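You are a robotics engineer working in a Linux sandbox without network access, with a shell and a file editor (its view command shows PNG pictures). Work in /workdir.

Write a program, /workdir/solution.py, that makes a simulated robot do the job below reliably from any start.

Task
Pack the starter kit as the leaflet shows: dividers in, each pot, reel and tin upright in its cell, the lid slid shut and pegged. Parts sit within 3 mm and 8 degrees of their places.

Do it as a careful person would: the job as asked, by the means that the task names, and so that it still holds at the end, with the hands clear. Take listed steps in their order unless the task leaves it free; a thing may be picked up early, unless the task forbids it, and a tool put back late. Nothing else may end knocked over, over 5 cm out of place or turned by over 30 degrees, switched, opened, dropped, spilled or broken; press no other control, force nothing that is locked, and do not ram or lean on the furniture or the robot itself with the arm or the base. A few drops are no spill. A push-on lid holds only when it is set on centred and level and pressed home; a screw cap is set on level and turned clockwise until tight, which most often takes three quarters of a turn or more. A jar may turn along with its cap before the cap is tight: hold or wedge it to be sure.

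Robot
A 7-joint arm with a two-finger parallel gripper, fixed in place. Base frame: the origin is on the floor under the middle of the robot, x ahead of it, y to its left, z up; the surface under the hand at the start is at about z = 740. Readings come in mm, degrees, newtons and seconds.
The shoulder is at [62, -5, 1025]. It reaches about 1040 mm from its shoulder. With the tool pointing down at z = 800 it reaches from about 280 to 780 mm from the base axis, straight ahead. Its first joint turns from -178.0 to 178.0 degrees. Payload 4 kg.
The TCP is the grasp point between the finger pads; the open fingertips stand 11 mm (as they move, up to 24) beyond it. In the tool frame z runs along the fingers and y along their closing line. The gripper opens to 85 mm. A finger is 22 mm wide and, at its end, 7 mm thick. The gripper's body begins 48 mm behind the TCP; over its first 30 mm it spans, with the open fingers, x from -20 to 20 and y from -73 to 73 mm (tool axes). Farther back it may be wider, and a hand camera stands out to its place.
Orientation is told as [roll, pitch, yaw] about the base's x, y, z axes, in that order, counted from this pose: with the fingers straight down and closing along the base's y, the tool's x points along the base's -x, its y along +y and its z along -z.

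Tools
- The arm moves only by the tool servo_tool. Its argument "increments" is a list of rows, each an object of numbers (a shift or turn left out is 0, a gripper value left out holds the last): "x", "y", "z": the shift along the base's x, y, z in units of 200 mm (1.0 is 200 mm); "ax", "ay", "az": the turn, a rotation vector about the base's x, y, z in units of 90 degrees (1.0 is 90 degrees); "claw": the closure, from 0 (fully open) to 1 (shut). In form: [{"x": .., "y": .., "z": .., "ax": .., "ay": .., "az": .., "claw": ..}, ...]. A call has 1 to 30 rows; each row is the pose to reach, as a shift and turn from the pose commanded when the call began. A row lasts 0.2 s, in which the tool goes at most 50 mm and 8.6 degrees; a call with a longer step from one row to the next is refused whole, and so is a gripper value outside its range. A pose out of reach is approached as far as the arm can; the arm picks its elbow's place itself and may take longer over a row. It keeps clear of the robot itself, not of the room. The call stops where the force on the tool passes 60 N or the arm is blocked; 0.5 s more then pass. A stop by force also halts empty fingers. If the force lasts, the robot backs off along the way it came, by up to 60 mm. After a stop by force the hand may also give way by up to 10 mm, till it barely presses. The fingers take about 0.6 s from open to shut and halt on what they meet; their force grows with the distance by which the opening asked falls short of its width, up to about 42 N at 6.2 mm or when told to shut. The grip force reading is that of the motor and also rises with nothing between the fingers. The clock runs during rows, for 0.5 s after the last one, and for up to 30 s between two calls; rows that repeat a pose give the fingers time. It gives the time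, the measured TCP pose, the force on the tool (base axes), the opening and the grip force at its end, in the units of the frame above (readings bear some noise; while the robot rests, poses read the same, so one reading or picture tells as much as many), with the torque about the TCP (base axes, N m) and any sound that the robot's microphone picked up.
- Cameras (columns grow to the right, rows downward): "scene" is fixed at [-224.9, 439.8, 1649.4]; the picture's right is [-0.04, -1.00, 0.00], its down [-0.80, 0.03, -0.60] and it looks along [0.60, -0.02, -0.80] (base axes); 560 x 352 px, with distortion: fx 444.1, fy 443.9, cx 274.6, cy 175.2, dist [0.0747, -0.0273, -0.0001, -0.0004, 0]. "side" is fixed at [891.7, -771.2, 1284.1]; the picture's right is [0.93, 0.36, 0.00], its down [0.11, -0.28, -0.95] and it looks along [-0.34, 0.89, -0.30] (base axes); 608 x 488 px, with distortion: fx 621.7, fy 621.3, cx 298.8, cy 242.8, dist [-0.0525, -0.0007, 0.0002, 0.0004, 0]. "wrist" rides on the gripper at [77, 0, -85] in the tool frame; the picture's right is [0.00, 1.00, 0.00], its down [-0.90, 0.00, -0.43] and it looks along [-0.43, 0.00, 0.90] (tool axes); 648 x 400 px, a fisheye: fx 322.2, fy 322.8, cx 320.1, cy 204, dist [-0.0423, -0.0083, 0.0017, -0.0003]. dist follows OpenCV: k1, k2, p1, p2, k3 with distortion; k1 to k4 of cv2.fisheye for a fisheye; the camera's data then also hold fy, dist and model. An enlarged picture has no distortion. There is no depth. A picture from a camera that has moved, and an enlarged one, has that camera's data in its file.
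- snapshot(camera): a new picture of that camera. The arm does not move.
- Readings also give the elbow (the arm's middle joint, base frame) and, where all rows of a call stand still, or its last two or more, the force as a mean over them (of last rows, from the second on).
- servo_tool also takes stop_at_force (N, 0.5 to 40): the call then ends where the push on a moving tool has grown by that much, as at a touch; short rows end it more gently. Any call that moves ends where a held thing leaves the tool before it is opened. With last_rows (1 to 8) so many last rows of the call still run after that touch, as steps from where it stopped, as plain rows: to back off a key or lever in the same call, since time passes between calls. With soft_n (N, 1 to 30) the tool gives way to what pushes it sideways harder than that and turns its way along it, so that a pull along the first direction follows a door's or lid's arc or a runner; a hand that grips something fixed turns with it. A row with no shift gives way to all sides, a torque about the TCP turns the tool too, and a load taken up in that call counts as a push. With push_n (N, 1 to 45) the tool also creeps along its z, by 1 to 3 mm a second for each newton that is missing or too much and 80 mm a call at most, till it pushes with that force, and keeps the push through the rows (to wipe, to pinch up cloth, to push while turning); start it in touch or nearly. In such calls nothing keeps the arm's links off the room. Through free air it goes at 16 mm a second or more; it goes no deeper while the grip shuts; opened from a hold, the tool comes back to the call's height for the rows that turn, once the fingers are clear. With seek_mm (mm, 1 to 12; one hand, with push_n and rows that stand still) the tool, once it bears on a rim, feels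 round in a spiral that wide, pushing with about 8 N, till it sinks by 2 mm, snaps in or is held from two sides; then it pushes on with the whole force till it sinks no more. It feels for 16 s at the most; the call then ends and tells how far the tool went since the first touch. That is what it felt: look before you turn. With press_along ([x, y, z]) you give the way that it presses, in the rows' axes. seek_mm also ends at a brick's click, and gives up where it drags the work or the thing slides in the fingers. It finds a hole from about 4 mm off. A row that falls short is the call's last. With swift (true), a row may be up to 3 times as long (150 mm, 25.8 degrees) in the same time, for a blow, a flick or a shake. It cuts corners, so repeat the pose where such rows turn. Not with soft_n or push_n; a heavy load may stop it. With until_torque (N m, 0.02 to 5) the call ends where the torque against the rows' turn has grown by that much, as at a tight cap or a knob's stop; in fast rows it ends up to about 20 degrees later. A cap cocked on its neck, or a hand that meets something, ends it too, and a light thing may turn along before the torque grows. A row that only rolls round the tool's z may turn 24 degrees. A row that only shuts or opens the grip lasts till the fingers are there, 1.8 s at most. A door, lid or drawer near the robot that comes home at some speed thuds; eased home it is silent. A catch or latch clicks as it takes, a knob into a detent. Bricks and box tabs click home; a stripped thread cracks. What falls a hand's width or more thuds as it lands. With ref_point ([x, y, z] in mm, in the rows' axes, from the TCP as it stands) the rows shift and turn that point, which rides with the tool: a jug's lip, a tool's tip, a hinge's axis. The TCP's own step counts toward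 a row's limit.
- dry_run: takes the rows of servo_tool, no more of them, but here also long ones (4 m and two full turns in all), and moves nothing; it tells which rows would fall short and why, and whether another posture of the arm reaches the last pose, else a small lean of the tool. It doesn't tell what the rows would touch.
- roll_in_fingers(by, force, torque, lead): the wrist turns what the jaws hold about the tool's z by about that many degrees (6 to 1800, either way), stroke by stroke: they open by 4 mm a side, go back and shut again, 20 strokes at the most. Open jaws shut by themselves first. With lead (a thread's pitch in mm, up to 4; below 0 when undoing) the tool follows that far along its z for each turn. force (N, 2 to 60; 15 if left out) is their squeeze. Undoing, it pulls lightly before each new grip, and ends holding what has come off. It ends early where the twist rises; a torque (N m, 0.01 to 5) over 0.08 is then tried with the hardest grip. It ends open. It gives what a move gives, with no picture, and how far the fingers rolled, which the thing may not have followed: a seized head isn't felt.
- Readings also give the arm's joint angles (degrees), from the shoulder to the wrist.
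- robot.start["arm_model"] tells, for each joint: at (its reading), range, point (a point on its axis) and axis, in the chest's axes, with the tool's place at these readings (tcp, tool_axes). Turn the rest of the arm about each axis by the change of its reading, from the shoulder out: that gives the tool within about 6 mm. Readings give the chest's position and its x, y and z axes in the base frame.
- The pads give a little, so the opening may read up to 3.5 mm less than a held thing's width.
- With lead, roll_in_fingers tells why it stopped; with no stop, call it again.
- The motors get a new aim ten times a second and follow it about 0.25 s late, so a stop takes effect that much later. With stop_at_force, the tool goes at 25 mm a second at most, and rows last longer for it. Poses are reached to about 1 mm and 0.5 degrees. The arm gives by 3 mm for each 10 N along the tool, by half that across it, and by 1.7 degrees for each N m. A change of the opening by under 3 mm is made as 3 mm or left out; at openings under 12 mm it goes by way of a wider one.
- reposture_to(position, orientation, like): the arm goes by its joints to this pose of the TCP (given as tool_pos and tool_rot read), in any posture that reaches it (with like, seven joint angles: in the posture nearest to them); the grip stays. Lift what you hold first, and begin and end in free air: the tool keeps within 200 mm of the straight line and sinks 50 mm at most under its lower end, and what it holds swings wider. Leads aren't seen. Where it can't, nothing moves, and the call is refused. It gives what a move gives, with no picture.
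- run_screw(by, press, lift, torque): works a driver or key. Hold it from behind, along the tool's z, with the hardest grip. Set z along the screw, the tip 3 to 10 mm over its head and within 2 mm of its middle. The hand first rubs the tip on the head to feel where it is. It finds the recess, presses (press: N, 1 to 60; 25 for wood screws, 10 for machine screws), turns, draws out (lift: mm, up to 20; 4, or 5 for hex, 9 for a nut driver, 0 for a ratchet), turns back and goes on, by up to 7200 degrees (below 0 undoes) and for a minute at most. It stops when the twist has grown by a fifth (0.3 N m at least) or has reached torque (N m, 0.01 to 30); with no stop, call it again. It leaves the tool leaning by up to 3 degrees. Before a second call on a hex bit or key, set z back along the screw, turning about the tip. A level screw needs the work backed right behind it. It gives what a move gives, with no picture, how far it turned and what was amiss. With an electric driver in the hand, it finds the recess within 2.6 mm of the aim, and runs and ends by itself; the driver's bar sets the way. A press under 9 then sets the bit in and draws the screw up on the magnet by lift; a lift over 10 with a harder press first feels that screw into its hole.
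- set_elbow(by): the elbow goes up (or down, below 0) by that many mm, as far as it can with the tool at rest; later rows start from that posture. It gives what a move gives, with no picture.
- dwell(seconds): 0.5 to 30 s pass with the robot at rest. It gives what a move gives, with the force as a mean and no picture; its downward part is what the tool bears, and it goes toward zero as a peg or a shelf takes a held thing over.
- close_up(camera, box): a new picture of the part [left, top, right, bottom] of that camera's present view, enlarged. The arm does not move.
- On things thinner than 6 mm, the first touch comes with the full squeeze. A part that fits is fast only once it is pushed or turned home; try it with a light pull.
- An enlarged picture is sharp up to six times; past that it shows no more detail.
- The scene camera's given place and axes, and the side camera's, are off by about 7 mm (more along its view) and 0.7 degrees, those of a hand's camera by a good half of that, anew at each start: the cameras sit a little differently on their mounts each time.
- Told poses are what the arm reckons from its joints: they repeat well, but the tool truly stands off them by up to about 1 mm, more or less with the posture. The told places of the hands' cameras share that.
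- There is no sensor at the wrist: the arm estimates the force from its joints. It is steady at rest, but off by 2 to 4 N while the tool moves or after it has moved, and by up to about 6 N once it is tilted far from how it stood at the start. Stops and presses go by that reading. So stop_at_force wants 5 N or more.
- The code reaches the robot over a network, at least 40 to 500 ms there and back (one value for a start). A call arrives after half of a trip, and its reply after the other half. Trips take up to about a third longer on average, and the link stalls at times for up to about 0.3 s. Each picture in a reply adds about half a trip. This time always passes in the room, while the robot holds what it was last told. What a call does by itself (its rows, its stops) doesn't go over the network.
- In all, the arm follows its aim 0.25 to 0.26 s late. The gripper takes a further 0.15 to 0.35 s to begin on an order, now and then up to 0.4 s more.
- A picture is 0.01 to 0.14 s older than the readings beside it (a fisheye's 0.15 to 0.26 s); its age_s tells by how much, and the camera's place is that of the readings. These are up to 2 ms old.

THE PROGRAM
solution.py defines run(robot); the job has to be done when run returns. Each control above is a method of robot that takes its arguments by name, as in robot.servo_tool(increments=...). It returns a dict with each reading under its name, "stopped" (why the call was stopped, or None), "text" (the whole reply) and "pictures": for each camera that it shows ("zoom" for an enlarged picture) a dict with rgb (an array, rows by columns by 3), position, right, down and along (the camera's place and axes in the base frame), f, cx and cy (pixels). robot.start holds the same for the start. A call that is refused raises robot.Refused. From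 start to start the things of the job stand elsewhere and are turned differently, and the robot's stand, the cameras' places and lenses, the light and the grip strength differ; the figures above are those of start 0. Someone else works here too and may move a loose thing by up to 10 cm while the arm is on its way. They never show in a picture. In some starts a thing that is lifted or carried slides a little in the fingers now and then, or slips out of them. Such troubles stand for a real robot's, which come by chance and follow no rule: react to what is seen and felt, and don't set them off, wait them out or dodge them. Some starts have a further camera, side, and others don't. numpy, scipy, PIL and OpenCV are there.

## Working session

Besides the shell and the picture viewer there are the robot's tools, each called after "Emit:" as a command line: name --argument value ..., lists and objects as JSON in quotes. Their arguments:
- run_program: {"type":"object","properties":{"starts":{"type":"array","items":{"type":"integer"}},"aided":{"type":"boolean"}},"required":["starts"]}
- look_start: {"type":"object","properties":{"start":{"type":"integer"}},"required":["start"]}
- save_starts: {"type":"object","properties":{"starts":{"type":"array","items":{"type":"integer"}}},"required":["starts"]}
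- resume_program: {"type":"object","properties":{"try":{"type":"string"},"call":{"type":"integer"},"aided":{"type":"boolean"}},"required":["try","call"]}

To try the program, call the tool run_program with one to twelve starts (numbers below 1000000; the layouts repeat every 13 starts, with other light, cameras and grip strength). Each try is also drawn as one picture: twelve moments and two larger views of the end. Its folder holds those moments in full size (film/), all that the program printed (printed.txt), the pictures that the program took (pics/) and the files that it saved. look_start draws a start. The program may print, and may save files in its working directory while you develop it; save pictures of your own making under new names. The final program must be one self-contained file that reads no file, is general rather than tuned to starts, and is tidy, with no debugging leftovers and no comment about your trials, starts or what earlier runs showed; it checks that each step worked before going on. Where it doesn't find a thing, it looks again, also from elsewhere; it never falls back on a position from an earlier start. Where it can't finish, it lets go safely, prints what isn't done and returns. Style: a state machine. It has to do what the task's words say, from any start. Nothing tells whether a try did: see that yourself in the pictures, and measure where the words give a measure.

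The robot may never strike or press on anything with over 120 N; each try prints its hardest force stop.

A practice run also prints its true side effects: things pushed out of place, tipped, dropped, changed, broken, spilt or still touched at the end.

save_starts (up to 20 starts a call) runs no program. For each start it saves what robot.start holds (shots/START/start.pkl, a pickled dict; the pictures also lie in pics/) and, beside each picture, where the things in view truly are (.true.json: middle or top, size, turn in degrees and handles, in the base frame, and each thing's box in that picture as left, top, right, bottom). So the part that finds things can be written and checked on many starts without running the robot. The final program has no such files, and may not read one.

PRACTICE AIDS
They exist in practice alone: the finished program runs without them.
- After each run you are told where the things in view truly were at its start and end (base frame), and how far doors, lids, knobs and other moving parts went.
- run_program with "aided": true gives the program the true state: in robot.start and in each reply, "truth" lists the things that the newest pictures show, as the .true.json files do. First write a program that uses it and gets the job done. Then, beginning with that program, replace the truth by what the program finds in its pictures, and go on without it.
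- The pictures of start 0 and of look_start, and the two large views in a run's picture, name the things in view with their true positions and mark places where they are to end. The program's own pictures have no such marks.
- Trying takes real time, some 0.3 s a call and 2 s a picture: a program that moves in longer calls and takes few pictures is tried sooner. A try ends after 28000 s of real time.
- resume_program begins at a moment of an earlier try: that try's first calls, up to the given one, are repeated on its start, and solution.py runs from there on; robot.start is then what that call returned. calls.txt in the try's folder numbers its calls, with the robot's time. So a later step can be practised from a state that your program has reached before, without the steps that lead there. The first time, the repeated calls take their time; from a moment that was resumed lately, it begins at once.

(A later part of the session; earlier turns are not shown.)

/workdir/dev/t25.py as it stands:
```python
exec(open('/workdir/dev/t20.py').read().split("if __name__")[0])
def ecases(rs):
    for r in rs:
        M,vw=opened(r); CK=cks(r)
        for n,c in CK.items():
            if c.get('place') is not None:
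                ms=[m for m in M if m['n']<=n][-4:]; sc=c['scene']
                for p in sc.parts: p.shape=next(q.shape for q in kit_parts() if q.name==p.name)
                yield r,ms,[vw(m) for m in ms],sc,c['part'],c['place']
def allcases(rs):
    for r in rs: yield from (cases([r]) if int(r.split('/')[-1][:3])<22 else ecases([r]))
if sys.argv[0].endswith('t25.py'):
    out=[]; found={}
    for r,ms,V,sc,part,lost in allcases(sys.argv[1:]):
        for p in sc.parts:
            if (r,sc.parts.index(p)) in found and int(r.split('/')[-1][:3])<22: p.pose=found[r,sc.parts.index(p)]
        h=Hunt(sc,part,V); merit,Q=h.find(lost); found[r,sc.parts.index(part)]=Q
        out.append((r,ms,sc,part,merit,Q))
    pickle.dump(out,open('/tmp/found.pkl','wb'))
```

```bash
cd /workdir; cat lg.sh; for s in 325 327 328; do echo "--- $s"; grep -n -B3 -A1 "Trouble" runs/040_start$s/log.txt | cut -c1-150; done; (timeout 3000 python dev/t32.py '037_*' '038_*' '039_*' > /tmp/t32.out 2>&1 &)
```

```text
#!/bin/bash
for f in "$@"; do echo "--- $f"; grep "Trouble\|Traceback\|Error\|reach \|short \[\|examined\|\] lift\|\] aside\|DROPPED\|\] drag\|Not done${MORE}" $f/log.txt | cut -c1-${W:-150}; done
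--- 325
115-[141 329s] == pick_pot purple pot
116-[141 329s] plan 3.7 tilt 0
117-[144 334s] measure purple pot 0.14 [-7.2 10.4  0. ] err [69.8 39.3  0. ] -89.0
118:[144 334s] Trouble: the purple pot was not where it had been seen.
119-[144 334s] == recover purple pot
--- 327
36-[33 73s] measure long divider 0.76 [-0.1 -1.1  0. ] err [0.5 0.  0. ] -0.4
37-[36 77s] take long divider 4.0 [ 0.2  0.  -0.3]
38-[37 79s]   stop: stopped in row 3: the held thing left the tool; the commanded pose is now the measured one
39:[37 79s] Trouble: the long divider slipped out of the fingers.
40-[37 79s] == recover long divider
41-[38 80s]   stop: stopped in row 1: the held thing left the tool; the commanded pose is now the measured one
42:[38 80s] Trouble: stopped on the way: stopped in row 1: the held thing left the tool; the commanded pose is now the measured one.
43-[38 80s] == recover long divider
--
156-[173 355s] == place_pot green pot
157-[173 355s] cell 1.3
158-[174 360s]   stop: stopped in row 18: the held thing left the tool; the commanded pose is now the measured one
159:[174 360s] Trouble: the green pot slipped out of the fingers.
160-[174 360s] == recover green pot
--
207-[229 492s] == place_pot green pot
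208-[229 492s] cell 1.4
209-[230 493s]   stop: stopped in row 6: the held thing left the tool; the commanded pose is now the measured one
210:[230 493s] Trouble: the green pot slipped out of the fingers.
211-[230 493s] == recover green pot
--- 328
140-[164 363s] == pick_pot clasp tin
141-[164 363s] plan 5.0 tilt 0
142-[166 368s] measure clasp tin 0.03 [10.2 10.7  0. ] err [-29.9  75.1   0. ] -44.0
143:[166 368s] Trouble: the clasp tin was not where it had been seen.
144-[166 368s] == recover clasp tin
```

```bash
cd /workdir && sed -n 200,500p src/i_job.py
```

```text
        if part.pose.R[2, 2] < 0.99:
            return self.lift
        seat = (scene.box @ part.home).inv() @ part.pose
        x, y, z = np.abs(seat.p)
        grounded = abs(part.pose.p[2] - scene.ground(part.centre)) < 4
        if isinstance(shape, Divider):
            if x < 6 and y < 4 and z < 25 and abs(seat.R[0, 0]) > 0.995:
                return self.seat_divider
            return self.lift if scene.in_box(part.centre) else self.pick_divider
        if isinstance(shape, Pot) and grounded:
            return self.check_pot if max(x, y) < 9 and scene.divided() else self.pick_pot
        if isinstance(shape, Lid):
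            if x < 215 and y < 3 and z < 3 and seat.R[0, 0] > 0.995:
                return self.check_lid
            return self.inspect if grounded and self.knob_options() else self.lift
        return self.press_peg if isinstance(shape, Peg) and max(x, y) < 4 else self.lift

    # ---- parts that lie the wrong way, or in the wrong place

    def whereabouts(self, hints):
        yield from (hint for hint in hints if hint is not None)
        for pose in Hunt(self.scene, self.part, self.views).guesses(self.middle, 1200, 8)[::2]:
            yield pose(self.part.shape.centre)

    def examine(self):
        """Looks from four sides wherever the part may be, to find out where and how it lies."""
        hand, scene, part = self.hand, self.scene, self.part
        hints, searched, finds = [part.lost_at, part.pose and part.centre], [], []
        for place in self.whereabouts(hints):
            place = np.r_[place[:2], TABLE + 20]
            if any(np.linalg.norm(place - other) < 70 for other in searched):
                continue
            searched.append(place)
            facing = self.arm.azimuth(place) - 180
            Spy.me.tag = 'examine ' + part.name  #D
            views = [hand.look_at(place, 250, 0, tilt, facing + turned, WIDE)
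                     for turned, tilt in ((0, 30), (-110, 0), (0, -10), (110, 0))]
            box, share = locate(Box, scene.box, views, flat(4, 2))
            if share > 0.45 and np.linalg.norm(box.p - place) < 170:
                scene.move_box(box)
            Spy.me.tag = part.name; checkpoint(self, self.examine, place)  #D
            merit, pose = Hunt(scene, part, views).find(place)
            print('examined', place, 'merit %.2f' % merit, posed(part, pose))  #D
            if merit > 0.65:
                aside = np.linalg.norm((pose(part.shape.centre) - place)[:2]) > 110
                finds.append((merit - min(0.15, np.linalg.norm(pose.p - searched[0]) / 1500) - 0.25 * aside, pose, aside))
            if merit > 0.95:
                break
        if not finds:
            raise Trouble(f"the {part.name} was not found")
        _, part.pose, part.in_doubt = max(finds, key=lambda find: find[0])
        part.lost_at = None
        return self.choose

    def grasps(self, part, pose, least=0.3):
        """The ways to take the part if it lies at this pose, as (cost, hand poses, grip), the best first."""
        scene = self.scene
        centre = pose(part.shape.centre)
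        floor = scene.ground(centre) + 0.5
        if part in scene.pots and scene.in_box(centre) and scene.divided():
            floor += Divider.HEIGHT
        options = collections.defaultdict(list)
        for grip in part.shape.grips():
            planned = pose @ grip.gives @ grip.pose
            if slant(planned) < np.inf:
                grasp = tips_above(planned, grip.width, floor)
                rise = grasp.p[2] - planned.p[2]
                if rise <= grip.rise:
                    failures = sum(np.linalg.norm(grasp.p - other.p) < 12 and abs(grasp.R[:, 1] @ other.R[:, 1]) > 0.9
                                   for other in self.hand.failed_grasps)
                    cost = grip.cost + slant(grasp) + rise / 4 + 8 * failures
                    options[grip.opening].append((cost, [grasp @ Pose(-30 * Z), grasp], grip))
        ranked = [option for opening, group in options.items()
                  for option in self.hand.rank(group, opening, but=[part], least=least)]
        return sorted(ranked, key=lambda option: option[0])

    def lift(self):
        """Takes the part however it lies, to put it down in a better way."""
        hand, part, shape = self.hand, self.part, self.part.shape
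        play = level_play(shape, part.pose, 12, 20 if isinstance(shape, Round) else 4)
        in_the_open = play is not None and not self.scene.in_box(part.centre)
        shapes = [shape.over_wood()] if isinstance(shape, Divider) else None
        if in_the_open:
            self.measure(part, hand.look_at(part.centre, shape.distance), play, shapes)
        options = self.grasps(part, part.pose)
        if not options:
            return self.nudge
        cost, (hover, grasp), grip = options[0]
        print('lift %.1f' % cost, 'lean %.0f' % angle_between(grasp.R[:, 2], -Z), grip.width, grip.opening, grip.pose.p, grip.pose.R[:, 2].round(1).tolist())  #D
        hand.travel(hover, opening=grip.opening)
        pose = part.pose
        if in_the_open:
            self.measure(part, hand.picture(), play / 4, shapes, least=0.2)
        part.pose = pose @ grip.gives
        hand.take(part, grasp, grip.width)
        hand.rise(20)
        from_above = hand.grip.R[2, 2] < -0.5
        part.in_doubt = from_above and isinstance(shape, Pot)
        return self.insert_peg if from_above and isinstance(shape, Peg) and self.scene.lid.packed else self.put_aside

    def put_aside(self):
        """Sets the held part down on a free place nearby, as near to the right way up as the grip allows."""
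        hand, scene, part, shape = self.hand, self.scene, self.part, self.part.shape
        near, width = part.centre * [1, 1, 0] + TABLE * Z, self.arm.width
        options = []
        for rest in shape.rests():
            cost = rest.cost + slant(hand.holding_at(rest.pose))
            if cost == np.inf:
                continue
            foot = footprint(shape.bulk, rest.pose)
            spots, under = self.free_spots(near, np.abs(foot[:, :2]).max(0).min() + 15)[:80], []
            if lowest(shape, rest.pose) > 20:
                under = [pot for pot in scene.loose_pots() if pot.pose.R[2, 2] > 0.99]
                spots = [(np.linalg.norm(pot.pose.p - near) / 100, pot.pose.p) for pot in under]
            places = [(cost + more, Pose(spot) @ spin) for more, spot in spots for spin in spins(20)]
            gaps = scene.room(np.array([place(foot) for _, place in places]).reshape(-1, len(foot), 3), [part, *under])
            for (total, place), gap in zip(places, gaps.min(1)):
                if gap > 10:
                    pose = tips_above(hand.holding_at(place @ rest.pose).raised(-0.5), width, TABLE + 1)
                    options.append((total + max(0, 30 - gap) / 5, [pose, place @ rest.then if rest.then else pose], place @ rest.pose))
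        (pose, _), rest = hand.choose(f"put the {part.name} down", options, width + 16, want=12)
        print('aside', rest.p, rest.R[2].round(1).tolist(), 'lean %.0f' % angle_between(pose.R[:, 2], -Z))  #D
        hand.set_down(pose, 12)
        part.pose, part.lost_at = rest, None
        part.in_doubt |= level_play(shape, rest, 0, 0) is None
        return self.choose

    def nudge(self):
        """Drags the part with the fingertips to where they can get round it, unless that has failed twice."""
        hand, scene, part, shape = self.hand, self.scene, self.part, self.part.shape
        crowded = self.neighbour() is not None
        if crowded and self.visits[self.nudge, part] > 2 * self.visits[self.clear_way, part] + 2:
            return self.clear_way
        balls, bodies = bulk_balls(shape.bulk), scene.obstacles([part])
        if isinstance(shape, Round):
            balls = np.vstack([balls, [*shape.centre, shape.radius - 0.5]])
        least = min(0, clearance([part.pose], balls, bodies)[0] - 0.8)
        heights = part.centre + np.outer(np.arange(110), Z)
        top = heights[np.argmax(np.min([body.distance(heights) for body in bodies_of([part])], 0) > 0)]
        for length, angle in itertools.product((4, 8, 12, 20, 30, 45, 70), range(0, 360, 30)):
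            way = direction(scene.box.yaw + angle)
            path = [part.pose.shifted(step * way) for step in np.linspace(1, length, length)]
            if clearance(path, balls, bodies).min() > least and self.grasps(part, path[-1], 2 if crowded else 0.3):
                axis = part.pose.R[:, 2]
                rolling = way - axis * (axis @ way) if isinstance(shape, Round) and abs(axis[2]) < 0.3 else 0 * way
                if hand.drag(part, top, length * (1.2 * way + rolling * [1, 1, 0])):
                    part.doubt()
                    return self.choose
        return self.clear_way

    def neighbour(self):
        """The nearest other part that may be in the way and can be taken. Short dividers hold the long one down."""
        scene, part = self.scene, self.part
        held_down = scene.dividers[:any(divider.packed for divider in scene.dividers[1:])]
        gaps = {other: clearance([part.pose], bulk_balls(part.shape.bulk), bodies_of([other]))[0]
                for other in scene.parts if other.pose and not other.in_doubt and other not in (part, *held_down)}
        for other in sorted(gaps, key=gaps.get):
            if gaps[other] > 50 or scene.lid.packed:
                return None
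            if other in scene.pots or self.grasps(other, other.pose, 1.5):
                return other

    def clear_way(self):
        """Puts a neighbour of the part aside, even one that was packed."""
        other = self.neighbour()
        if other is None:
            raise Trouble(f"no room or reach to take the {self.part.name}")
        print('clear', other.name, other.packed)  #D
        self.scene.reserved.append(Column(120, 10, Pose(self.part.centre).at_height(TABLE)))
        self.part, other.packed = other, False
        return self.pick_pot if other in self.scene.pots and other.pose.R[2, 2] > 0.99 else self.lift

    # ---- dividers

    def look_into_rack(self):
        scene = self.scene
        self.rack_seen = True
        if scene.rack is None:
            return self.choose
        view = self.hand.look_at(scene.rack(20 * Z), 240)
        pose, share = locate(Rack, scene.rack, [view], flat(7, 3))
        if share < 0.3:
            raise Trouble("the rack was not where it had been seen")
        scene.rack = pose
        slots = [pose @ slot for slot in Rack.slots]
        for part in scene.dividers:
            if not part.handled:
                poses = [locate(part.shape, slot, [view], np.array([14, 1.5, 0, 0, 0, 1.5]))[0] for slot in slots]
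                shares = [brown_share(part.shape, pose, [view]) for pose in poses]
                print('rack', '%.2f' % share, part.name, np.round(shares, 2).tolist())  #D
                part.pose, part.lost_at = None, pose(20 * Z)
                if max(shares) > 0.75:
                    part.pose = poses[np.argmax(shares)]
                    slots.pop(np.argmax(shares))
        return self.choose

    def pick_divider(self):
        hand, part = self.hand, self.part
        grip = pinch((0 if part.shape.notches else 15, 0, 9.5), 180, 0, 4, 0)
        options = [(0, [(part.pose @ end @ grip).raised(45), part.pose @ end @ grip], end) for end in ENDS]
        options = hand.rank(options, 18, but=[part])
        if not options:
            return self.lift
        _, (hover, _), end = options[0]
        hand.travel(hover, opening=18)
        self.measure(part, hand.picture(), flat(7, 3))
        part.pose = part.pose @ end
        hand.go((part.pose @ grip).raised(28))
        hand.take(part, part.pose @ grip, 4)
        hand.rise(20)
        return self.insert_divider

    def insert_divider(self):
        """One end goes in first and finds its wall; then the divider levels out and slides down its slots."""
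        hand, scene, part = self.hand, self.scene, self.part
        half = part.shape.length / 2
        wall = (Box.LEDGE if part.shape.notches else Box.RIM) - Box.FLOOR
        pitch = np.degrees(6.5 / half)

        def at(way, shift, height, lean=0.0, aside=0.0):
            """The hand's pose with the divider's leading corner shifted along its slot, at this height."""
            end, lead = way
            corner = Pose((half + shift, aside, height), turn(lean * Y)) @ Pose((-half, 0, 0))
            return hand.holding_at(scene.box @ part.home @ end @ corner @ lead)

        options = [(way[1].R[0, 0] < 0, [at(way, 0, 75), at(way, -4, wall + 9, pitch), at(way, 0, 0)], way)
                   for way in itertools.product(ENDS, ENDS)]
        (hover, *_), way = hand.choose("reach into the box", options, 16, but=scene.dividers, least=-3)
        self.look_into_box(hover)
        hand.travel(at(way, -4, wall + 9, pitch), height=hover.p[2] - 5)
        if hand.feel(at(way, -4, wall - 4, pitch), force=6, step=3):
            raise Trouble("the divider met the rim of the box")
        hand.go(at(way, 1.0, wall - 4, pitch), at(way, 1.4, wall - 4), step=1.6)
        print(' level', ((scene.box @ part.home @ way[0]).inv() @ self.arm.pose @ hand.grip).p, self.arm.force)  #D
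        height = wall - 4
        for aside in (0, 1.2, -1.2, 2.2, -2.2):
            hand.feel(at(way, 0.2, height + 1.5, 0, aside), at(way, 0.2, height - 3, 0, aside),
                      at(way, 0.2, -1.5), force=9, step=3)
            height = (self.arm.pose @ hand.grip).p[2] - TABLE - Box.FLOOR
            print(' down', aside, ((scene.box @ part.home @ way[0]).inv() @ self.arm.pose @ hand.grip).p, self.arm.force)  #D
            if height < 7:
                break
        if height > 25:
            raise Trouble("the divider did not enter its slots")
        hand.release(11)
        hand.rise(45)
        return self.seat_divider

    def seat_divider(self):
        """Feels whether the divider's upper edge is at its height; if not, presses its ends down in turn."""
        hand, part = self.hand, self.part
        part.pose = self.scene.box @ part.home

        def press(places, force):
            options = [(3 * index, [part.pose @ pinch((x, 0, Divider.HEIGHT), yaw, 0, 0, 0)])
                       for index, x in enumerate(places) for yaw in (0, 180)]
            (pose,), = hand.choose("press the divider home", options, 0, but=self.scene.dividers)
            return hand.press(pose, force, 30)

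        for force in (14, 20, 28, None):
            height = press((27, -27), 8)
            if abs(height) < 2.5:
                part.packed, part.in_doubt = True, False
                print('result', inbox(part))  #D
                return self.choose
            if height < 0 or force is None:
                raise Trouble("the divider is not in its slots")
            for side in (-1, 1):
                press((side * (part.shape.length / 2 - 20), 0), force)

    # ---- pots, reels and the tin

    def pot_grips(self, in_box):
        """Ways to hold the pot by its upper end, as (cost, hand pose in the pot's frame), the plainest first."""
        for tilt, offset in itertools.product((0, 10, -10, 20, 30, 40), (0, 4, -4, 7, -7)):
            grip = pinch((self.part.shape.height - 10 + abs(tilt) / 12) * Z, 0, tilt, 38, 4, offset)
            yield abs(tilt) / 8 + abs(offset) / 6, tips_above(grip, 38, Divider.HEIGHT + 1.5 if in_box else 2)

    def cell_options(self, grip):
        """Hand poses that put the pot into its cell, keeping the fingertips above the dividers."""
        home, top = self.scene.box @ self.part.home, TABLE + Box.FLOOR + Divider.HEIGHT + 1.5
        poses = [tips_above(home @ spin @ grip, 38, top) for spin in spins(5)]
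        options = [(np.linalg.norm(self.detour(pose)) / 50, [pose]) for pose in poses]
        return self.hand.rank(options, 41, but=[self.part, *self.scene.dividers], want=2.5, least=0.4)

    def pick_pot(self):
        hand, scene, part = self.hand, self.scene, self.part
        in_box = scene.in_box(part.pose.p)
        opening, want, least = (42, 2.5, -0.3) if in_box else (54, 6, 1.5)
        plans = []
        for cost, grip in self.pot_grips(in_box):
            if all(best > cost + 2 for best, _ in plans):
                options = [(cost, [part.pose @ spin @ grip]) for spin in spins(5 if in_box else 15)]
                for cost, (grasp,) in hand.rank(options, opening, but=[part, *scene.dividers], want=want, least=least)[:1]:
                    cells = self.cell_options(grip)
                    plans.append((cost + (cells[0][0] if cells else 20), grasp))
        if not plans:
            return self.lift
        print('plan', round(min(plans, key=lambda plan: plan[0])[0], 1), 'tilt %.0f' % angle_between(min(plans, key=lambda plan: plan[0])[1].R[:, 2], -Z))  #D
        grip = part.pose.inv() @ min(plans, key=lambda plan: plan[0])[1]
        hand.travel(hand.lifted(part.pose @ grip, (part.pose @ grip).p[2] + 50), opening=opening)
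```

```bash
cd /workdir && sed -n 500,800p src/i_job.py
```

```text
        hand.travel(hand.lifted(part.pose @ grip, (part.pose @ grip).p[2] + 50), opening=opening)
        view = hand.picture()
        if in_box:
            self.measure(part, view, flat(5), part.shape.tops)
        else:
            self.measure(part, view, flat(10))
        twins = [other for other in scene.pots if other.shape.colour == part.shape.colour and not other.packed]
        print('top', '%.2f' % amount([view], part.shape.colour, part.pose(part.shape.height * Z + 13 * RIM_POINTS)), '%.2f' % hole_depth([view], part.pose(40 * Z)))  #D
        if len(twins) > 1 and (hole_depth([view], part.pose(40 * Z)) > 0.5) != part.shape.is_reel:
            twins[0].pose, twins[1].pose = twins[1].pose, twins[0].pose
            return self.choose
        hand.go(hand.lifted(part.pose @ grip, (part.pose @ grip).p[2] + (32 if in_box else 22)))
        hand.take(part, part.pose @ grip, 38)
        return self.place_pot

    def place_pot(self):
        hand, scene, part = self.hand, self.scene, self.part
        grip = hand.grip.inv()
        cells = self.cell_options(level((0, 0, 0), 90 - heading(grip.R[:, 1])) @ grip)
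        if not cells or not scene.divided() or scene.astray(but=part):
            return self.put_aside
        cost, (pose,) = cells[0]
        print('cell', round(cost, 1))  #D
        place = scene.box.inv() @ pose
        self.look_into_box(hand.lifted(pose, CRUISE))
        hand.travel((scene.box @ place).raised(36), height=CRUISE - 5)
        hand.feel(scene.box @ place, force=7, step=5)
        print(' down', ((scene.box @ place).inv() @ self.arm.pose).p, self.arm.force, self.arm.stopped)  #D
        if self.arm.pose.p[2] > pose.p[2] + 9:
            raise Trouble(f"the {part.name} met something on the way into its cell")
        hand.release(3.8)
        hand.rise(30)
        return self.check_pot

    def miss(self, view):
        """How far from the middle of its cell the pot stands. If the view hides its top, another is taken."""
        scene, part = self.scene, self.part
        if view.sees((scene.box @ part.home)(40 * Z + 22 * RIM_POINTS)).mean() < 0.8:
            view = self.look_into_box()
        part.pose = scene.box @ part.home
        share = self.measure(part, view, flat(7), part.shape.tops, scene.walls(), least=0.45)
        colour = part.shape.colour.replace("white", "grey")
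        top = part.pose(part.shape.height * Z + 14 * RIM_POINTS)
        if share < 0.7 and amount([view], colour, top, scene.walls()) < 0.3:
            raise Trouble(f"the top of the {part.name} was not seen in its cell")
        print('result', inbox(part), 'seen', (scene.box.inv()(part.pose.p) - part.home.p)[:2], 'colour %.2f' % amount([view], colour, part.pose(part.shape.height * Z + 14 * RIM_POINTS), scene.walls()))  #D
        return np.linalg.norm(part.pose.p - scene.box(part.home.p))

    def check_pot(self):
        part, aim = self.part, self.arm.aim
        over_it = np.linalg.norm(aim.p - part.centre) < 70
        miss = self.miss(self.look_into_box(self.hand.lifted(aim, CRUISE) if over_it else None))
        if miss > min(1.8 + 0.25 * self.visits[self.shift_pot, part], 2.8):
            return self.shift_pot
        part.packed, part.in_doubt = True, False
        return self.choose

    def shift_pot(self):
        """Takes the pot where it stands in its cell and slides it to the middle; in a tight corner it is dragged."""
        hand, scene, part = self.hand, self.scene, self.part
        way = scene.box(part.home.p) - part.pose.p
        options = [(cost, [part.pose @ spin @ grip, (part.pose @ spin @ grip).shifted(way)])
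                   for cost, grip in self.pot_grips(True) for spin in spins(10)]
        options = hand.rank(options, 42, but=[part, *scene.dividers], want=2.5, least=-0.5)
        if not options:
            if not hand.drag(part, part.pose(part.shape.height * Z), 1.1 * way):
                raise Trouble(f"no room or reach to shift the {part.name}")
            return self.check_pot
        grasp, _ = options[0][1]
        hand.travel(grasp.raised(30), opening=42)
        hand.take(part, grasp, 38)
        hand.go(self.arm.aim.shifted(way), step=2)
        hand.release(3.8)
        hand.rise(30)
        return self.check_pot

    def inspect(self):
        """Before the lid goes on, every pot is looked at once more."""
        scene = self.scene
        view = self.hand.look_at(scene.box(45 * Z), 210, yaw=self.across(scene.box))
        self.measure_box(view)
        for part in scene.pots:
            self.part, part.packed = part, False
            if self.miss(view) > 2.3 and not self.visits[self.shift_pot, part]:
                return self.check_pot
            part.packed = True
        self.part = scene.lid
        return self.pick_lid

    # ---- the lid

    def slide_options(self, box):
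        """The ways to hold the lid's knob in which the hand can slide it into a box at this pose."""
        way = [box @ level((x, 0, Box.LEDGE + height)) for x, height in ((225, 30), (225, 0), (115, 0), (0, 0))]
        return [(0, [pose @ end @ Lid.KNOB for pose in way], end) for end in ENDS]

    def will_do(self, box, gap):
        """Could a box at this pose be packed and shut, with this much to spare?"""
        scene, gone = self.scene, [Box, *self.scene.parts[:-1]]
        slides = self.hand.rank(self.slide_options(box), 30, but=gone, least=gap)
        return (any(max(map(self.arm.strain, poses)) < 2.6 - gap / 20 for _, poses, _ in slides)
                and max(self.arm.radius(box(part.home.p)) for part in scene.pots) < 735 - 2 * gap
                and scene.table.holds(box([(x, y, 0) for x in (-100, 100) for y in (-40, 40)]))
                and clearance([box], LID_WAY, scene.obstacles(gone))[0] > gap)

    def box_moves(self):
        """Ways to drag the box to a better place, as (cost, move, grip on its wall, pots in the way)."""
        scene = self.scene
        loose = scene.loose_pots()
        foot = footprint([Box.OUTSIDE])

        def gaps(boxes):
            points = np.vstack([box(foot) for box in boxes])
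            return np.array([scene.table.margin(points).min(), scene.gap(points, [Box, *loose]).min()])

        least = np.minimum(10, gaps([scene.box]) - 2)
        grips = [pinch((along, side * 56.5, 50), yaw, 0, 9, 0)
                 for along in (-6, 45, -60) for side in (1, -1) for yaw in (0, 180)]
        shifts, best = range(-150, 151, 25), np.inf
        for cost, move in sorted((np.hypot(x, y) / 2 + abs(twist), (x, y, 0, 0, 0, twist))
                                 for x in shifts for y in shifts for twist in range(-120, 121, 10)):
            path = stages(scene.box, move, 9)
            if cost > best:
                return
            if self.will_do(path[-1], 25) and (gaps(path[-1:]) > 8).all() and (gaps(path) > least).all():
                options = [(abs(grip.p[0]) / 30, [box @ grip for box in path], grip) for grip in grips]
                options = self.hand.rank(options, 24, but=[Box], least=8)
                if options:
                    in_way = [pot for pot in loose if min(Box.OUTSIDE.placed(box).distance(pot.centre) for box in path) < 32]
                    best = min(best, cost + 60 * len(in_way))
                    yield cost + 60 * len(in_way), move, options[0][2], in_way

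    def make_room(self):
        """Turns and shifts the box by its wall, if it could not be packed and shut as it stands."""
        hand, scene, arm = self.hand, self.scene, self.arm
        scene.reserved = []
        moves = [] if self.will_do(scene.box, 10) else list(self.box_moves())
        if not moves:
            self.box_placed = True
            return self.choose
        _, move, grip, in_way = min(moves, key=lambda move: move[0])
        print('turn box', move, grip.p, [pot.name for pot in in_way])  #D
        if in_way:
            scene.reserved = [Box.OUTSIDE.placed(box) for box in stages(scene.box, move, 9)]
            self.part = in_way[0]
            return self.next_step()
        self.measure_box(hand.look_at(scene.box(50 * Z), 230))
        hand.travel((scene.box @ grip).raised(20), opening=22)
        if hand.feel(scene.box @ grip):
            raise Trouble("met something on the way down to the box's wall")
        arm.open_to(0)
        if not 6 < arm.width < 11:
            raise Trouble("the fingers did not close on the box's wall")
        path = stages(scene.box, move, 3 + int(np.hypot(*move[:2]) / 6 + abs(move[5]) / 2))
        hand.must(arm.follow([box @ grip for box in path]))
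        scene.move_box(path[-1])
        arm.open_to(20)
        hand.rise(30)
        self.measure_box(hand.look_at(scene.box(50 * Z), 230), flat(14, 8))
        return self.choose

    def knob_options(self):
        ends = [end for _, _, end in self.hand.rank(self.slide_options(self.scene.box), 30, but=[Box, self.part])]
        return self.hand.rank([(end.R[0, 0] < 0, [self.part.pose @ end @ Lid.KNOB], end) for end in ends],
                              30, but=[self.part], want=4)

    def pick_lid(self):
        hand, part = self.hand, self.part
        view = hand.look_at(part.centre, Lid.distance, 30, yaw=self.across(part.pose), window=WIDE)
        pose, _ = locate(part.shape, part.pose, [view], flat(12, 5))
        rings = [ring_share(pose @ end, [view]) for end in ENDS]
        print('rings', rings)  #D
        if rings[1] > rings[0] + 0.15:
            part.pose = pose @ ENDS[1]
        options = self.knob_options()
        if not options:
            return self.lift
        grip = options[0][2] @ Lid.KNOB
        hand.travel(hand.lifted(part.pose @ grip, CRUISE), opening=30)
        self.measure(part, hand.picture(), flat(10, 5))
        hand.go((part.pose @ grip).raised(25))
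        hand.take(part, part.pose @ grip, 14)
        return self.slide_lid

    def slide_lid(self):
        """One edge of the nose goes between the walls first and finds its wall; then the lid levels and slides."""
        hand, scene, part = self.hand, self.scene, self.part
        start = 104 - Lid.NOSE

        def at(x, shift=0.0, height=0.0, roll=0.0):
            """The hand's pose with the lid's leading edge shifted towards its wall, this high over the ledge."""
            leading = Pose((x, side * (Lid.HALF_WIDTH + shift), Box.LEDGE + height), turn(-side * roll * X))
            return hand.holding_at(scene.box @ leading @ Pose(-side * Lid.HALF_WIDTH * Y))

        def rep(tag): q = scene.box.inv() @ self.arm.pose @ hand.grip; print('  ', tag, q.p, turn_vector(q.R), scene.box.R.T @ self.arm.force)  #D
        side = min((1, -1), key=lambda side: abs(self.arm.radius(scene.box((start, 32 * side, 0))) - 520))
        self.look_into_box(at(150, 0, 45))
        hand.travel(at(start, -3, 30), height=CRUISE - 20)
        for height in (0, 0.8, -0.8):
            hand.go(at(start, -3, 30), at(start, -3, 24, 6))
            hand.measure_grip(np.array([6, 0, 9, 0, 9, 0]))
            hand.go(at(start, -3, 19, 6))
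            if hand.feel(at(start, -3, 5, 6), force=6, step=3):
                raise Trouble("the lid met the rim of the box")
            hand.go(at(start, 1.2, 5, 6), at(start, 1.5, 5), at(start, 0.2, 3), at(start, 0, height - 0.3), step=1.6)
            hand.feel(at(start - 25, 0, height), force=8, step=3)
            rep('entered')  #D
            if not self.arm.misses(at(start - 25), 3.5, 1.5):
                break
            hand.go(at(start + 3, 0, height), at(start + 3, 0, 20), step=3)
        else:
            raise Trouble("the lid did not enter its grooves")
        hand.feel(at(135, 0, 0.3), force=12, step=5)
        try:
            self.measure_box(hand.picture(WIDE), flat(12, 2), least=0.3)
        except Trouble:
            hand.go(at(start + 6, 0, 0.3), step=5)
            raise
        hand.feel(at(part.home.p[0] - 3, 0, 0.3), force=12, step=5)
        rep('shut')  #D
        hand.release(14)
        hand.rise(30)
        return self.check_lid

    def check_lid(self):
        hand, scene, part = self.hand, self.scene, self.part
        out = np.clip(scene.box.inv()(part.pose.p)[0], 0, 230)
        view = hand.look_at(scene.box((50 + out / 4, 0, 56)), 190 + out / 3)
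        self.measure_box(view)
        part.pose = scene.box @ level((out, 0, Box.LEDGE))
        self.measure(part, view, np.array([12, 0.5, 0, 0, 0, 0]), solids=scene.walls())
        print('result', inbox(part), 'seen', scene.box.inv()(part.pose.p))  #D
        if scene.box.inv()(part.pose.p)[0] > part.home.p[0] + 0.8:
            return self.push_lid
        part.packed, part.in_doubt = True, False
        return self.choose

    def push_lid(self):
        """Takes the lid that is in its grooves by the knob and slides it on."""
        hand, scene, part = self.hand, self.scene, self.part
        options = [(0, [pose @ end @ Lid.KNOB for pose in (part.pose, scene.box @ part.home)]) for end in ENDS]
        (grasp, shut), = hand.choose("slide the lid on", options, 30, but=[part])
        hand.travel(grasp.raised(25), opening=30)
        hand.take(part, grasp, 14)
        hand.feel(shut.shifted(-4 * scene.box.R[:, 0]), force=12 + 3 * self.visits[self.push_lid, part], step=5)
        hand.release(14)
        hand.rise(30)
        return self.check_lid

    # ---- the peg

    def insert_peg(self):
        hand, scene, part = self.hand, self.scene, self.part
        options = [(0, [hand.holding_at(scene.box @ part.home.raised(9) @ spin)], spin) for spin in spins(10)]
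        _, spin = hand.choose("put the peg in", options, 26, but=[scene.lid], want=6, least=0.5)

        def at(height):
            """The hand's pose with the peg's tip this high over the lid."""
            return hand.holding_at(scene.box @ part.home.raised(18 + height) @ spin)

        self.measure_box(hand.look_at(scene.box((70, 0, 56)), 190))
        hand.travel(at(12))
        def rep(tag): q = scene.box.inv() @ self.arm.pose @ hand.grip; print('  ', tag, q.p, 'tilt %.1f' % angle_between(q.R[:, 2], Z), scene.box.R.T @ self.arm.force, Spy.me.state['moment'], self.arm.stopped)  #D
        if hand.feel(at(-8.5), force=6, step=2):
            rep('met')  #D
            self.arm.follow([self.arm.aim] * 2, push_n=9, seek_mm=4, press_along=[0, 0, -1])
            self.arm.aim = self.arm.pose
            print(Spy.me.last['text'])  #D
            hand.check_hold()
        rep('in')  #D
        if self.arm.pose.p[2] > at(-5.5).p[2]:
            raise Trouble("the peg did not find its hole")
        hand.release(10)
        hand.rise(35)
        part.pose = scene.box @ part.home
        return self.press_peg

    def press_peg(self):
        hand, scene, part = self.hand, self.scene, self.part
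        top = (scene.box @ part.home)(Peg.height * Z)
        options = [(0, [pinch(top, yaw, 0, 0, 0)]) for yaw in range(0, 360, 30)]
        (pose,), = hand.choose("press the peg home", options, 0, but=[part])
        if not -2 < hand.press(pose, 15, 20) < 3:
            raise Trouble("the peg is not home")
        part.packed = True
        return self.choose


def run(robot):
    job = Job(robot)
    job.run(job.begin)
```

```bash
cd /workdir && cat src/a_head.py src/c_arm.py src/f_scene.py build.sh
```

```text
"""Packs the starter kit: dividers, pots, reels and tin, sliding lid and locking peg.

The job runs as a state machine (class Job). Everything is found with the hand camera,
by fitting edge models of the parts to its pictures. Lengths are in mm, angles in degrees.
"""
import collections
import itertools

import cv2
import numpy as np
from scipy.ndimage import gaussian_filter1d, maximum_filter
from scipy.spatial.transform import Rotation


# ---------------------------------------------------------------- the arm

UPPER_ARM, FOREARM, WRIST_TO_TCP = 421.0, 314.0, 310.0
FULL_OPENING = 85.0
OUT_OF_REACH = "out of reach"


def tip_length(opening):
    """How far the fingertips stand beyond the TCP."""
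    return float(np.sqrt(57.2 ** 2 - (opening / 2 - 5.5) ** 2) - 32.7)


def pinch(point, yaw, tilt, width, depth, offset=0.0):
    """The hand's pose with its pads on the point, depth behind their tips and offset from their middle."""
    return Pose(point, hand_axes(yaw, tilt)) @ Pose((offset, 0, depth - tip_length(width)))


def tips_above(pose, opening, z):
    """The hand's pose, raised as far as needed to keep the fingertips above z."""
    corners = [(x, y * (opening / 2 + 7.5), tip_length(opening)) for x in (-11, 11) for y in (-1, 1)]
    return pose.raised(max(0.0, z - pose(corners)[:, 2].min()))


def slant(pose):
    """The cost of holding the hand like this: it is best with its fingers down and their closing line level."""
    lean = angle_between(pose.R[:, 2], -Z)
    return np.inf if lean > 73 else lean / 20 + abs(angle_between(pose.R[:, 1], Z) - 90) / 8


class Arm:
    """Moves the arm by servo_tool and keeps its last readings."""

    def __init__(self, robot):
        self.robot = robot
        model = robot.start["arm_model"]
        self.shoulder = np.array(robot.start["chest position"]) + [*model["point"][0][:2], 0.0]
        self.read(robot.start)
        self.aim = self.pose

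    def read(self, reply):
        axes = Rotation.from_euler("xyz", reply["tool_rot"], degrees=True).as_matrix()
        self.pose = Pose(reply["tool_pos"], axes @ FINGERS_DOWN)
        self.joints = np.array(reply["joint angles"])
        self.width = reply["width"]
        self.force = np.array(reply["force"])
        self.stopped = reply["stopped"]

    def azimuth(self, p):
        return heading(p - self.shoulder)

    def radius(self, p):
        return float(np.hypot(*(p - self.shoulder)[:2]))

    def around(self, radius, azimuth, z):
        return np.array([*(self.shoulder + radius * direction(azimuth))[:2], z])

    def posture(self, pose):
        """Shoulder-to-wrist distance, wrist bend and last joint's angle, with the elbow up."""
        along = pose.R[:, 2]
        span = pose.p - WRIST_TO_TCP * along - self.shoulder
        reach = np.linalg.norm(span)
        cosine = (UPPER_ARM ** 2 + reach ** 2 - FOREARM ** 2) / (2 * UPPER_ARM * reach)
        lift = np.degrees(np.arccos(np.clip(cosine, -1, 1)))
        elbow = UPPER_ARM * turn(lift * unit(np.cross(span, Z))) @ unit(span)
        hinge = unit(np.cross(along, span - elbow))
        spin = np.degrees(np.arctan2(np.cross(pose.R[:, 1], hinge) @ along, pose.R[:, 1] @ hinge))
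        return reach, angle_between(span - elbow, along), spin

    def reaches(self, pose):
        reach, bend, spin = self.posture(pose)
        return 270 < reach < 722 and 18 < bend < 110 and abs(spin) < 158

    def strain(self, pose):
        """0 for an easy pose, about 1.5 at the edge of what the arm reaches."""
        reach, bend, spin = self.posture(pose)
        return max(0, (340 - reach) / 45, (reach - 700) / 15, (45 - bend) / 13, (bend - 95) / 10,
                   (abs(spin) - 128) / 20)

    def route(self, start, goal, polar=False):
        """The way from start to goal as a function of 0..1; the last joint keeps off its stop."""
        leans = [turn_vector(swing(-Z, pose.R[:, 2])) for pose in (start, goal)]
        yaws = [heading((turn(-lean) @ pose.R @ FINGERS_DOWN)[:, 0])
                for lean, pose in zip(leans, (start, goal))]
        sweep = wrap(self.azimuth(goal.p) - self.azimuth(start.p))
        expected = self.posture(goal)[2] - self.posture(start)[2] + sweep
        twist = wrap(yaws[1] - yaws[0])
        if abs(twist) > 20:
            twist = expected + wrap(twist - expected)

        def pose_at(s):
            p = start.p + s * (goal.p - start.p)
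            if polar:
                p = self.around((1 - s) * self.radius(start.p) + s * self.radius(goal.p),
                                self.azimuth(start.p) + s * sweep, p[2])
            return Pose(p, turn((1 - s) * leans[0] + s * leans[1]) @ hand_axes(yaws[0] + s * twist))
        return pose_at

    def steps(self, start, goal, step, polar=False):
        """Poses from start to goal, at most step apart, eased in and out on longer ways."""
        pose_at = self.route(start, goal, polar)
        probes = [pose_at(s) for s in np.linspace(0, 1, 9)]
        rows = 8 * max(max(np.linalg.norm(b.p - a.p) / step,
                           np.linalg.norm(turn_vector(b.R @ a.R.T)) / min(7.5, step))
                       for a, b in zip(probes, probes[1:]))
        weights = np.ones(int(rows) + 1)
        if step > 10 and rows > 1:
            weights = np.r_[0.4, weights, 0.4]
        return [pose_at(s) for s in np.cumsum(weights) / weights.sum()]

    def follow(self, poses, opening=None, **options):
        """Runs through the poses. True if it was not stopped."""
        for chunk in np.array_split(np.arange(len(poses)), (len(poses) + 29) // 30):
            rows = []
            for index in chunk:
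                shift = (poses[index].p - self.aim.p) / 200
                twist = turn_vector(poses[index].R @ self.aim.R.T) / 90
                rows.append(dict(zip(("x", "y", "z", "ax", "ay", "az"), map(float, [*shift, *twist]))))
                if opening is not None:
                    rows[-1]["claw"] = float(np.clip(1 - opening / FULL_OPENING, 0, 1))
            reply = self.robot.servo_tool(increments=rows, **options)
            self.read(reply)
            if OUT_OF_REACH in reply["text"] and self.misses(poses[chunk[-1]], 2, 1):
                self.stopped = self.stopped or OUT_OF_REACH
                print('reach', [line for line in reply["text"].split("\n") if OUT_OF_REACH in line][0][-130:])  #D
            if self.stopped:
                self.aim = self.pose
                return False
            self.aim = poses[chunk[-1]]
        return True

    def line(self, *goals, step=30.0, **options):
        """Goes through the goals in straight lines. True if it was not stopped."""
        poses = [self.aim]
        for goal in goals:
            poses += self.steps(poses[-1], goal, step)
        return self.follow(poses[1:], **options)

    def misses(self, goal, shift, twist):
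        return (np.linalg.norm(self.pose.p - goal.p) > shift
                or np.linalg.norm(turn_vector(self.pose.R @ goal.R.T)) > twist)

    def settle(self):
        """In free air the arm stands close to its aim: keeps the remembered aim from drifting."""
        miss = self.pose.p - self.aim.p
        twist = turn_vector(self.pose.R @ self.aim.R.T)
        share = 1.0 if self.misses(self.aim, 2.5, 1.5) else 0.25
        self.aim = Pose(self.aim.p + share * miss, turn(share * twist) @ self.aim.R)

    def open_to(self, opening):
        self.follow([self.aim], opening=opening)

    def raise_elbow(self):
        self.read(self.robot.set_elbow(by=300))

    def unwind(self):
        """Turns the hand on the spot till the last joint is mid-range."""
        twists = np.linspace(0, self.joints[6], 2 + int(abs(self.joints[6]) / 7.5))
        self.follow([self.aim @ level((0, 0, 0), twist) for twist in twists[1:]])

    def twisted(self):
        """Has the elbow swung out, or the wrist bent the other way?"""
        return abs(self.joints[2]) > 25 or self.joints[5] < 0

    def straighten(self):
        """High in free air: brings the joints back to their plain posture."""
        angles = Rotation.from_matrix(self.aim.R @ FINGERS_DOWN).as_euler("xyz", degrees=True)
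        plain = [self.azimuth(self.aim.p), 10, 0, 90, 0, 60, 0]
        try:
            self.read(self.robot.reposture_to(position=self.aim.p.tolist(), orientation=angles.tolist(), like=plain))
            self.aim = self.pose
            print('repostured', self.joints)  #D
        except self.robot.Refused:
            print('reposture refused', self.joints, traceback.format_exc()[-300:])  #D
            self.raise_elbow()


# ---------------------------------------------------------------- what is known of the table

RACK = Solid((-40, -70, 0), (40, 70, 13))
PEG_BLOCK = Solid((-20, -20, 0), (20, 20, 22))
LEAFLET = [Solid((-213, -2, -3), (213, 297, 2), Pose(R=turn(63 * X))), Solid((-213, 0, 0), (213, 200, 5))]


def hand_balls(opening):
    """The hand as rows of a point in the tool frame and a radius."""
    tip, half = tip_length(opening), opening / 2
    finger = [(x, half + y, tip - z, 0) for x in (-11, 0, 11) for y in (0, 7.5) for z in (12, 24, 37)]
    finger += [(x, half + y, tip, 0) for x in np.linspace(-11, 11, 7) for y in (0, 3.75, 7.5)]
    finger += [(x, half + 13, tip - z, 0) for x in (-7.3, 0, 7.3) for z in (6, 16, 26, 37)]
    finger += [(x, y, z, 13) for x in (-7, 7) for y, z in
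               ((half + 10, tip - 50), (half / 2 + 36, tip / 2 - 52), (half / 4 + 50, -62))]
    body = [(0, 0, -z, 41) for z in (88, 120)] + [(0, 0, -z, 48) for z in (160, 200, 250, 310)]
    body += [(89, y, -95, 25) for y in (-12, 12)] + [(66, y, -150, 27) for y in (-22, 22)]
    body += [(-41, y, -z, 20) for y in (-12, 12) for z in (90, 110)]
    return np.vstack([finger, np.array(finger) * [1, -1, 1, 1], body])


def bulk_balls(bulk, pose=Pose()):
    points = pose(np.vstack([body.points() for body in bulk]))
    return np.c_[points, np.zeros(len(points))]


def footprint(bulk, pose=Pose()):
    """Points on the table's level under the bodies."""
    points = pose(np.vstack([body.points(10) for body in bulk])) * [1, 1, 0]
    return np.unique(np.round(points / 2), axis=0) * 2


def clearance(poses, balls, bodies):
    """For each pose, the least gap between the balls and the bodies (or the table, for all but points)."""
    points = np.array([pose(balls[:, :3]) for pose in poses])
    gaps = np.where(balls[:, 3] > 0, points[..., 2] - TABLE, np.inf)
    for body in bodies:
        gaps = np.minimum(gaps, body.distance(points))
    return (gaps - balls[:, 3]).min(1)


def bodies_of(parts):
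    return [body.placed(part.pose) for part in parts if part.pose is not None for body in part.shape.bulk]


class Scene:
    """Where the things were last seen."""

    def __init__(self):
        self.parts = kit_parts()
        self.dividers, self.pots, (self.lid, self.peg) = self.parts[:4], self.parts[4:-2], self.parts[-2:]
        self.box = self.rack = self.peg_block = self.leaflet = self.table = None
        self.reserved = []

    def move_box(self, pose):
        for part in self.parts:
            if part.packed:
                part.pose = pose @ self.box.inv() @ part.pose
        self.box = pose

    def things(self, but=()):
        """The bodies of all known things but the given parts; Box stands for the box with what is packed."""
        fixtures = [([RACK], self.rack), ([PEG_BLOCK], self.peg_block), (LEAFLET, self.leaflet),
                    (Box.solids, None if Box in but else self.box)]
        return ([body.placed(pose) for bodies, pose in fixtures if pose is not None for body in bodies]
                + bodies_of(part for part in self.parts if part not in but and not (part.packed and Box in but)))

    def obstacles(self, but=()):
        return self.things(but) + ([] if self.table is None else [self.table])

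    def walls(self):
        return [solid.placed(self.box) for solid in Box.solids]

    def in_box(self, point):
        return bool((np.abs(self.box.inv()(point)[:2]) < Box.OUTSIDE.high[:2]).all())

    def ground(self, point):
        """The height of what a thing would rest on there."""
        if self.rack is not None and RACK.placed(self.rack).distance(np.r_[point[:2], TABLE + 5]) < 0:
            return TABLE + RACK.high[2]
        return TABLE + self.in_box(point) * (Box.LEDGE + 4 if self.lid.packed else Box.FLOOR)

    def divided(self):
        return all(divider.packed for divider in self.dividers)

    def astray(self, but):
        """Is there another part in the box that has not been packed?"""
        return any(part.pose and not part.packed and self.in_box(part.centre) for part in self.parts if part is not but)

    def loose_pots(self):
        return [pot for pot in self.pots if pot.pose is not None and not self.in_box(pot.centre)]

    def gap(self, points, but=()):
        """For points on the table: how far it is to the nearest thing."""
        bodies = self.obstacles(but) + self.reserved + ([] if Box in but else [Box.OUTSIDE.placed(self.box)])
        return np.min([body.distance(points + 3 * Z) for body in bodies], 0)

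    def room(self, points, but=()):
        """For points on the table: how far it is to the nearest thing, to clutter or to the table's edge."""
        return np.minimum(self.gap(points, but), self.table.margin(points))
#!/bin/bash
# usage: build.sh [driver]  (no driver: the final program)
cd /workdir
if [ -z "$1" ]; then cat src/*.py | grep -v '  #D$' > solution.py; else cat src/*.py dev/spy.py dev/helpers.py dev/$1.py > solution.py; fi
python -m py_compile solution.py && wc -l solution.py
```

```bash
cd /workdir && grep -n -v '  #D$' src/*.py | awk -F: '{l=$0; sub(/^[^:]*:[0-9]*:/,"",l); if (length(l)>120) print length(l), $0}' | cut -c1-200; cat src/*.py | grep -v '  #D$' > /tmp/final.py; python -m pyflakes /tmp/final.py 2>&1 | head; cat /tmp/t32.out | head -50
```

```text
129 src/e_shapes.py:105:            for (more, side), lean in itertools.product(((0, Pose()), (17, Pose(2 * self.centre, turn(180 * X)))), (0, 20, -20)):
126 src/e_shapes.py:124:    TILTS = ((0, -40, 4.4), (0, 50, -3.7), (0, 0, 0), (3, -125, 2.5), (3.5, 130, -2.5), (6, 90, 0), (6, -90, 0), (10, 180, 0))
121 src/e_shapes.py:160:        self.tops = [Rim(self.radius, self.height - self.rounding, ANY)] + [Rim(17.8, self.height, DARKER)] * self.is_tin
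121 src/g_find.py:93:        self.walls = [(corner, normal) for corner, normal in zip(corners, normals) if (shoulder - corner) @ normal > 250]
121 src/g_find.py:121:        return self.inside[self.cells(view.camera.p + rays * (TABLE - view.camera.p[2]) / rays[..., 2:].clip(max=-0.01))]
123 src/g_find.py:248:        template = [frame(112, 50.5, 5), patch((-22, 22), (-5, 5), 0.25), frame(100, 38, 8, -0.6), frame(122, 60, 8, -0.6)]
129 src/g_hunt.py:6:LOOK_ALIKES = {"red": ("red", "pink"), "pink": ("red", "pink"), "brass": ("yellow", "green"), "brown": (*HUES, "white", "brown")}
124 src/g_hunt.py:168:        turns = Rotation.from_euler("xyz", list(itertools.product(range(-39, 40, 3), range(-39, 40, 3), range(-12, 13, 2))),
122 src/g_hunt.py:170:        rim = np.array([(114, 53, 0)] * np.array([(x, y, 0) for x in np.linspace(-1, 1, 13) for y in np.linspace(-1, 1, 7)
123 src/g_hunt.py:173:        lines = [cv2.GaussianBlur(view.mask("line") * (1 - view.cover(view.fingers, 3)), (0, 0), 3) for view in self.views]
122 src/h_hand.py:54:        """The pose at this height or above, drawn in as far as the reach asks and tilted out as far as the wrist does."""
123 src/i_job.py:180:        """Parts that are missing or may have fallen come first, then those astray in the box, then the leaflet's order."""
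128 src/i_job.py:189:        self.part = part = min(waiting, key=lambda part: 0 if part.in_doubt or not part.pose else 2 - scene.in_box(part.centre))
122 src/i_job.py:245:                finds.append((merit - min(0.15, np.linalg.norm(pose.p - searched[0]) / 1500) - 0.25 * aside, pose, aside))
135 src/i_job.py:319:                    options.append((total + max(0, 30 - gap) / 5, [pose, place @ rest.then if rest.then else pose], place @ rest.pose))
123 src/i_job.py:493:                for cost, (grasp,) in hand.rank(options, opening, but=[part, *scene.dividers], want=want, least=least)[:1]:
125 src/i_job.py:628:                    in_way = [pot for pot in loose if min(Box.OUTSIDE.placed(box).distance(pot.centre) for box in path) < 32]
python3.13: No module named pyflakes
```

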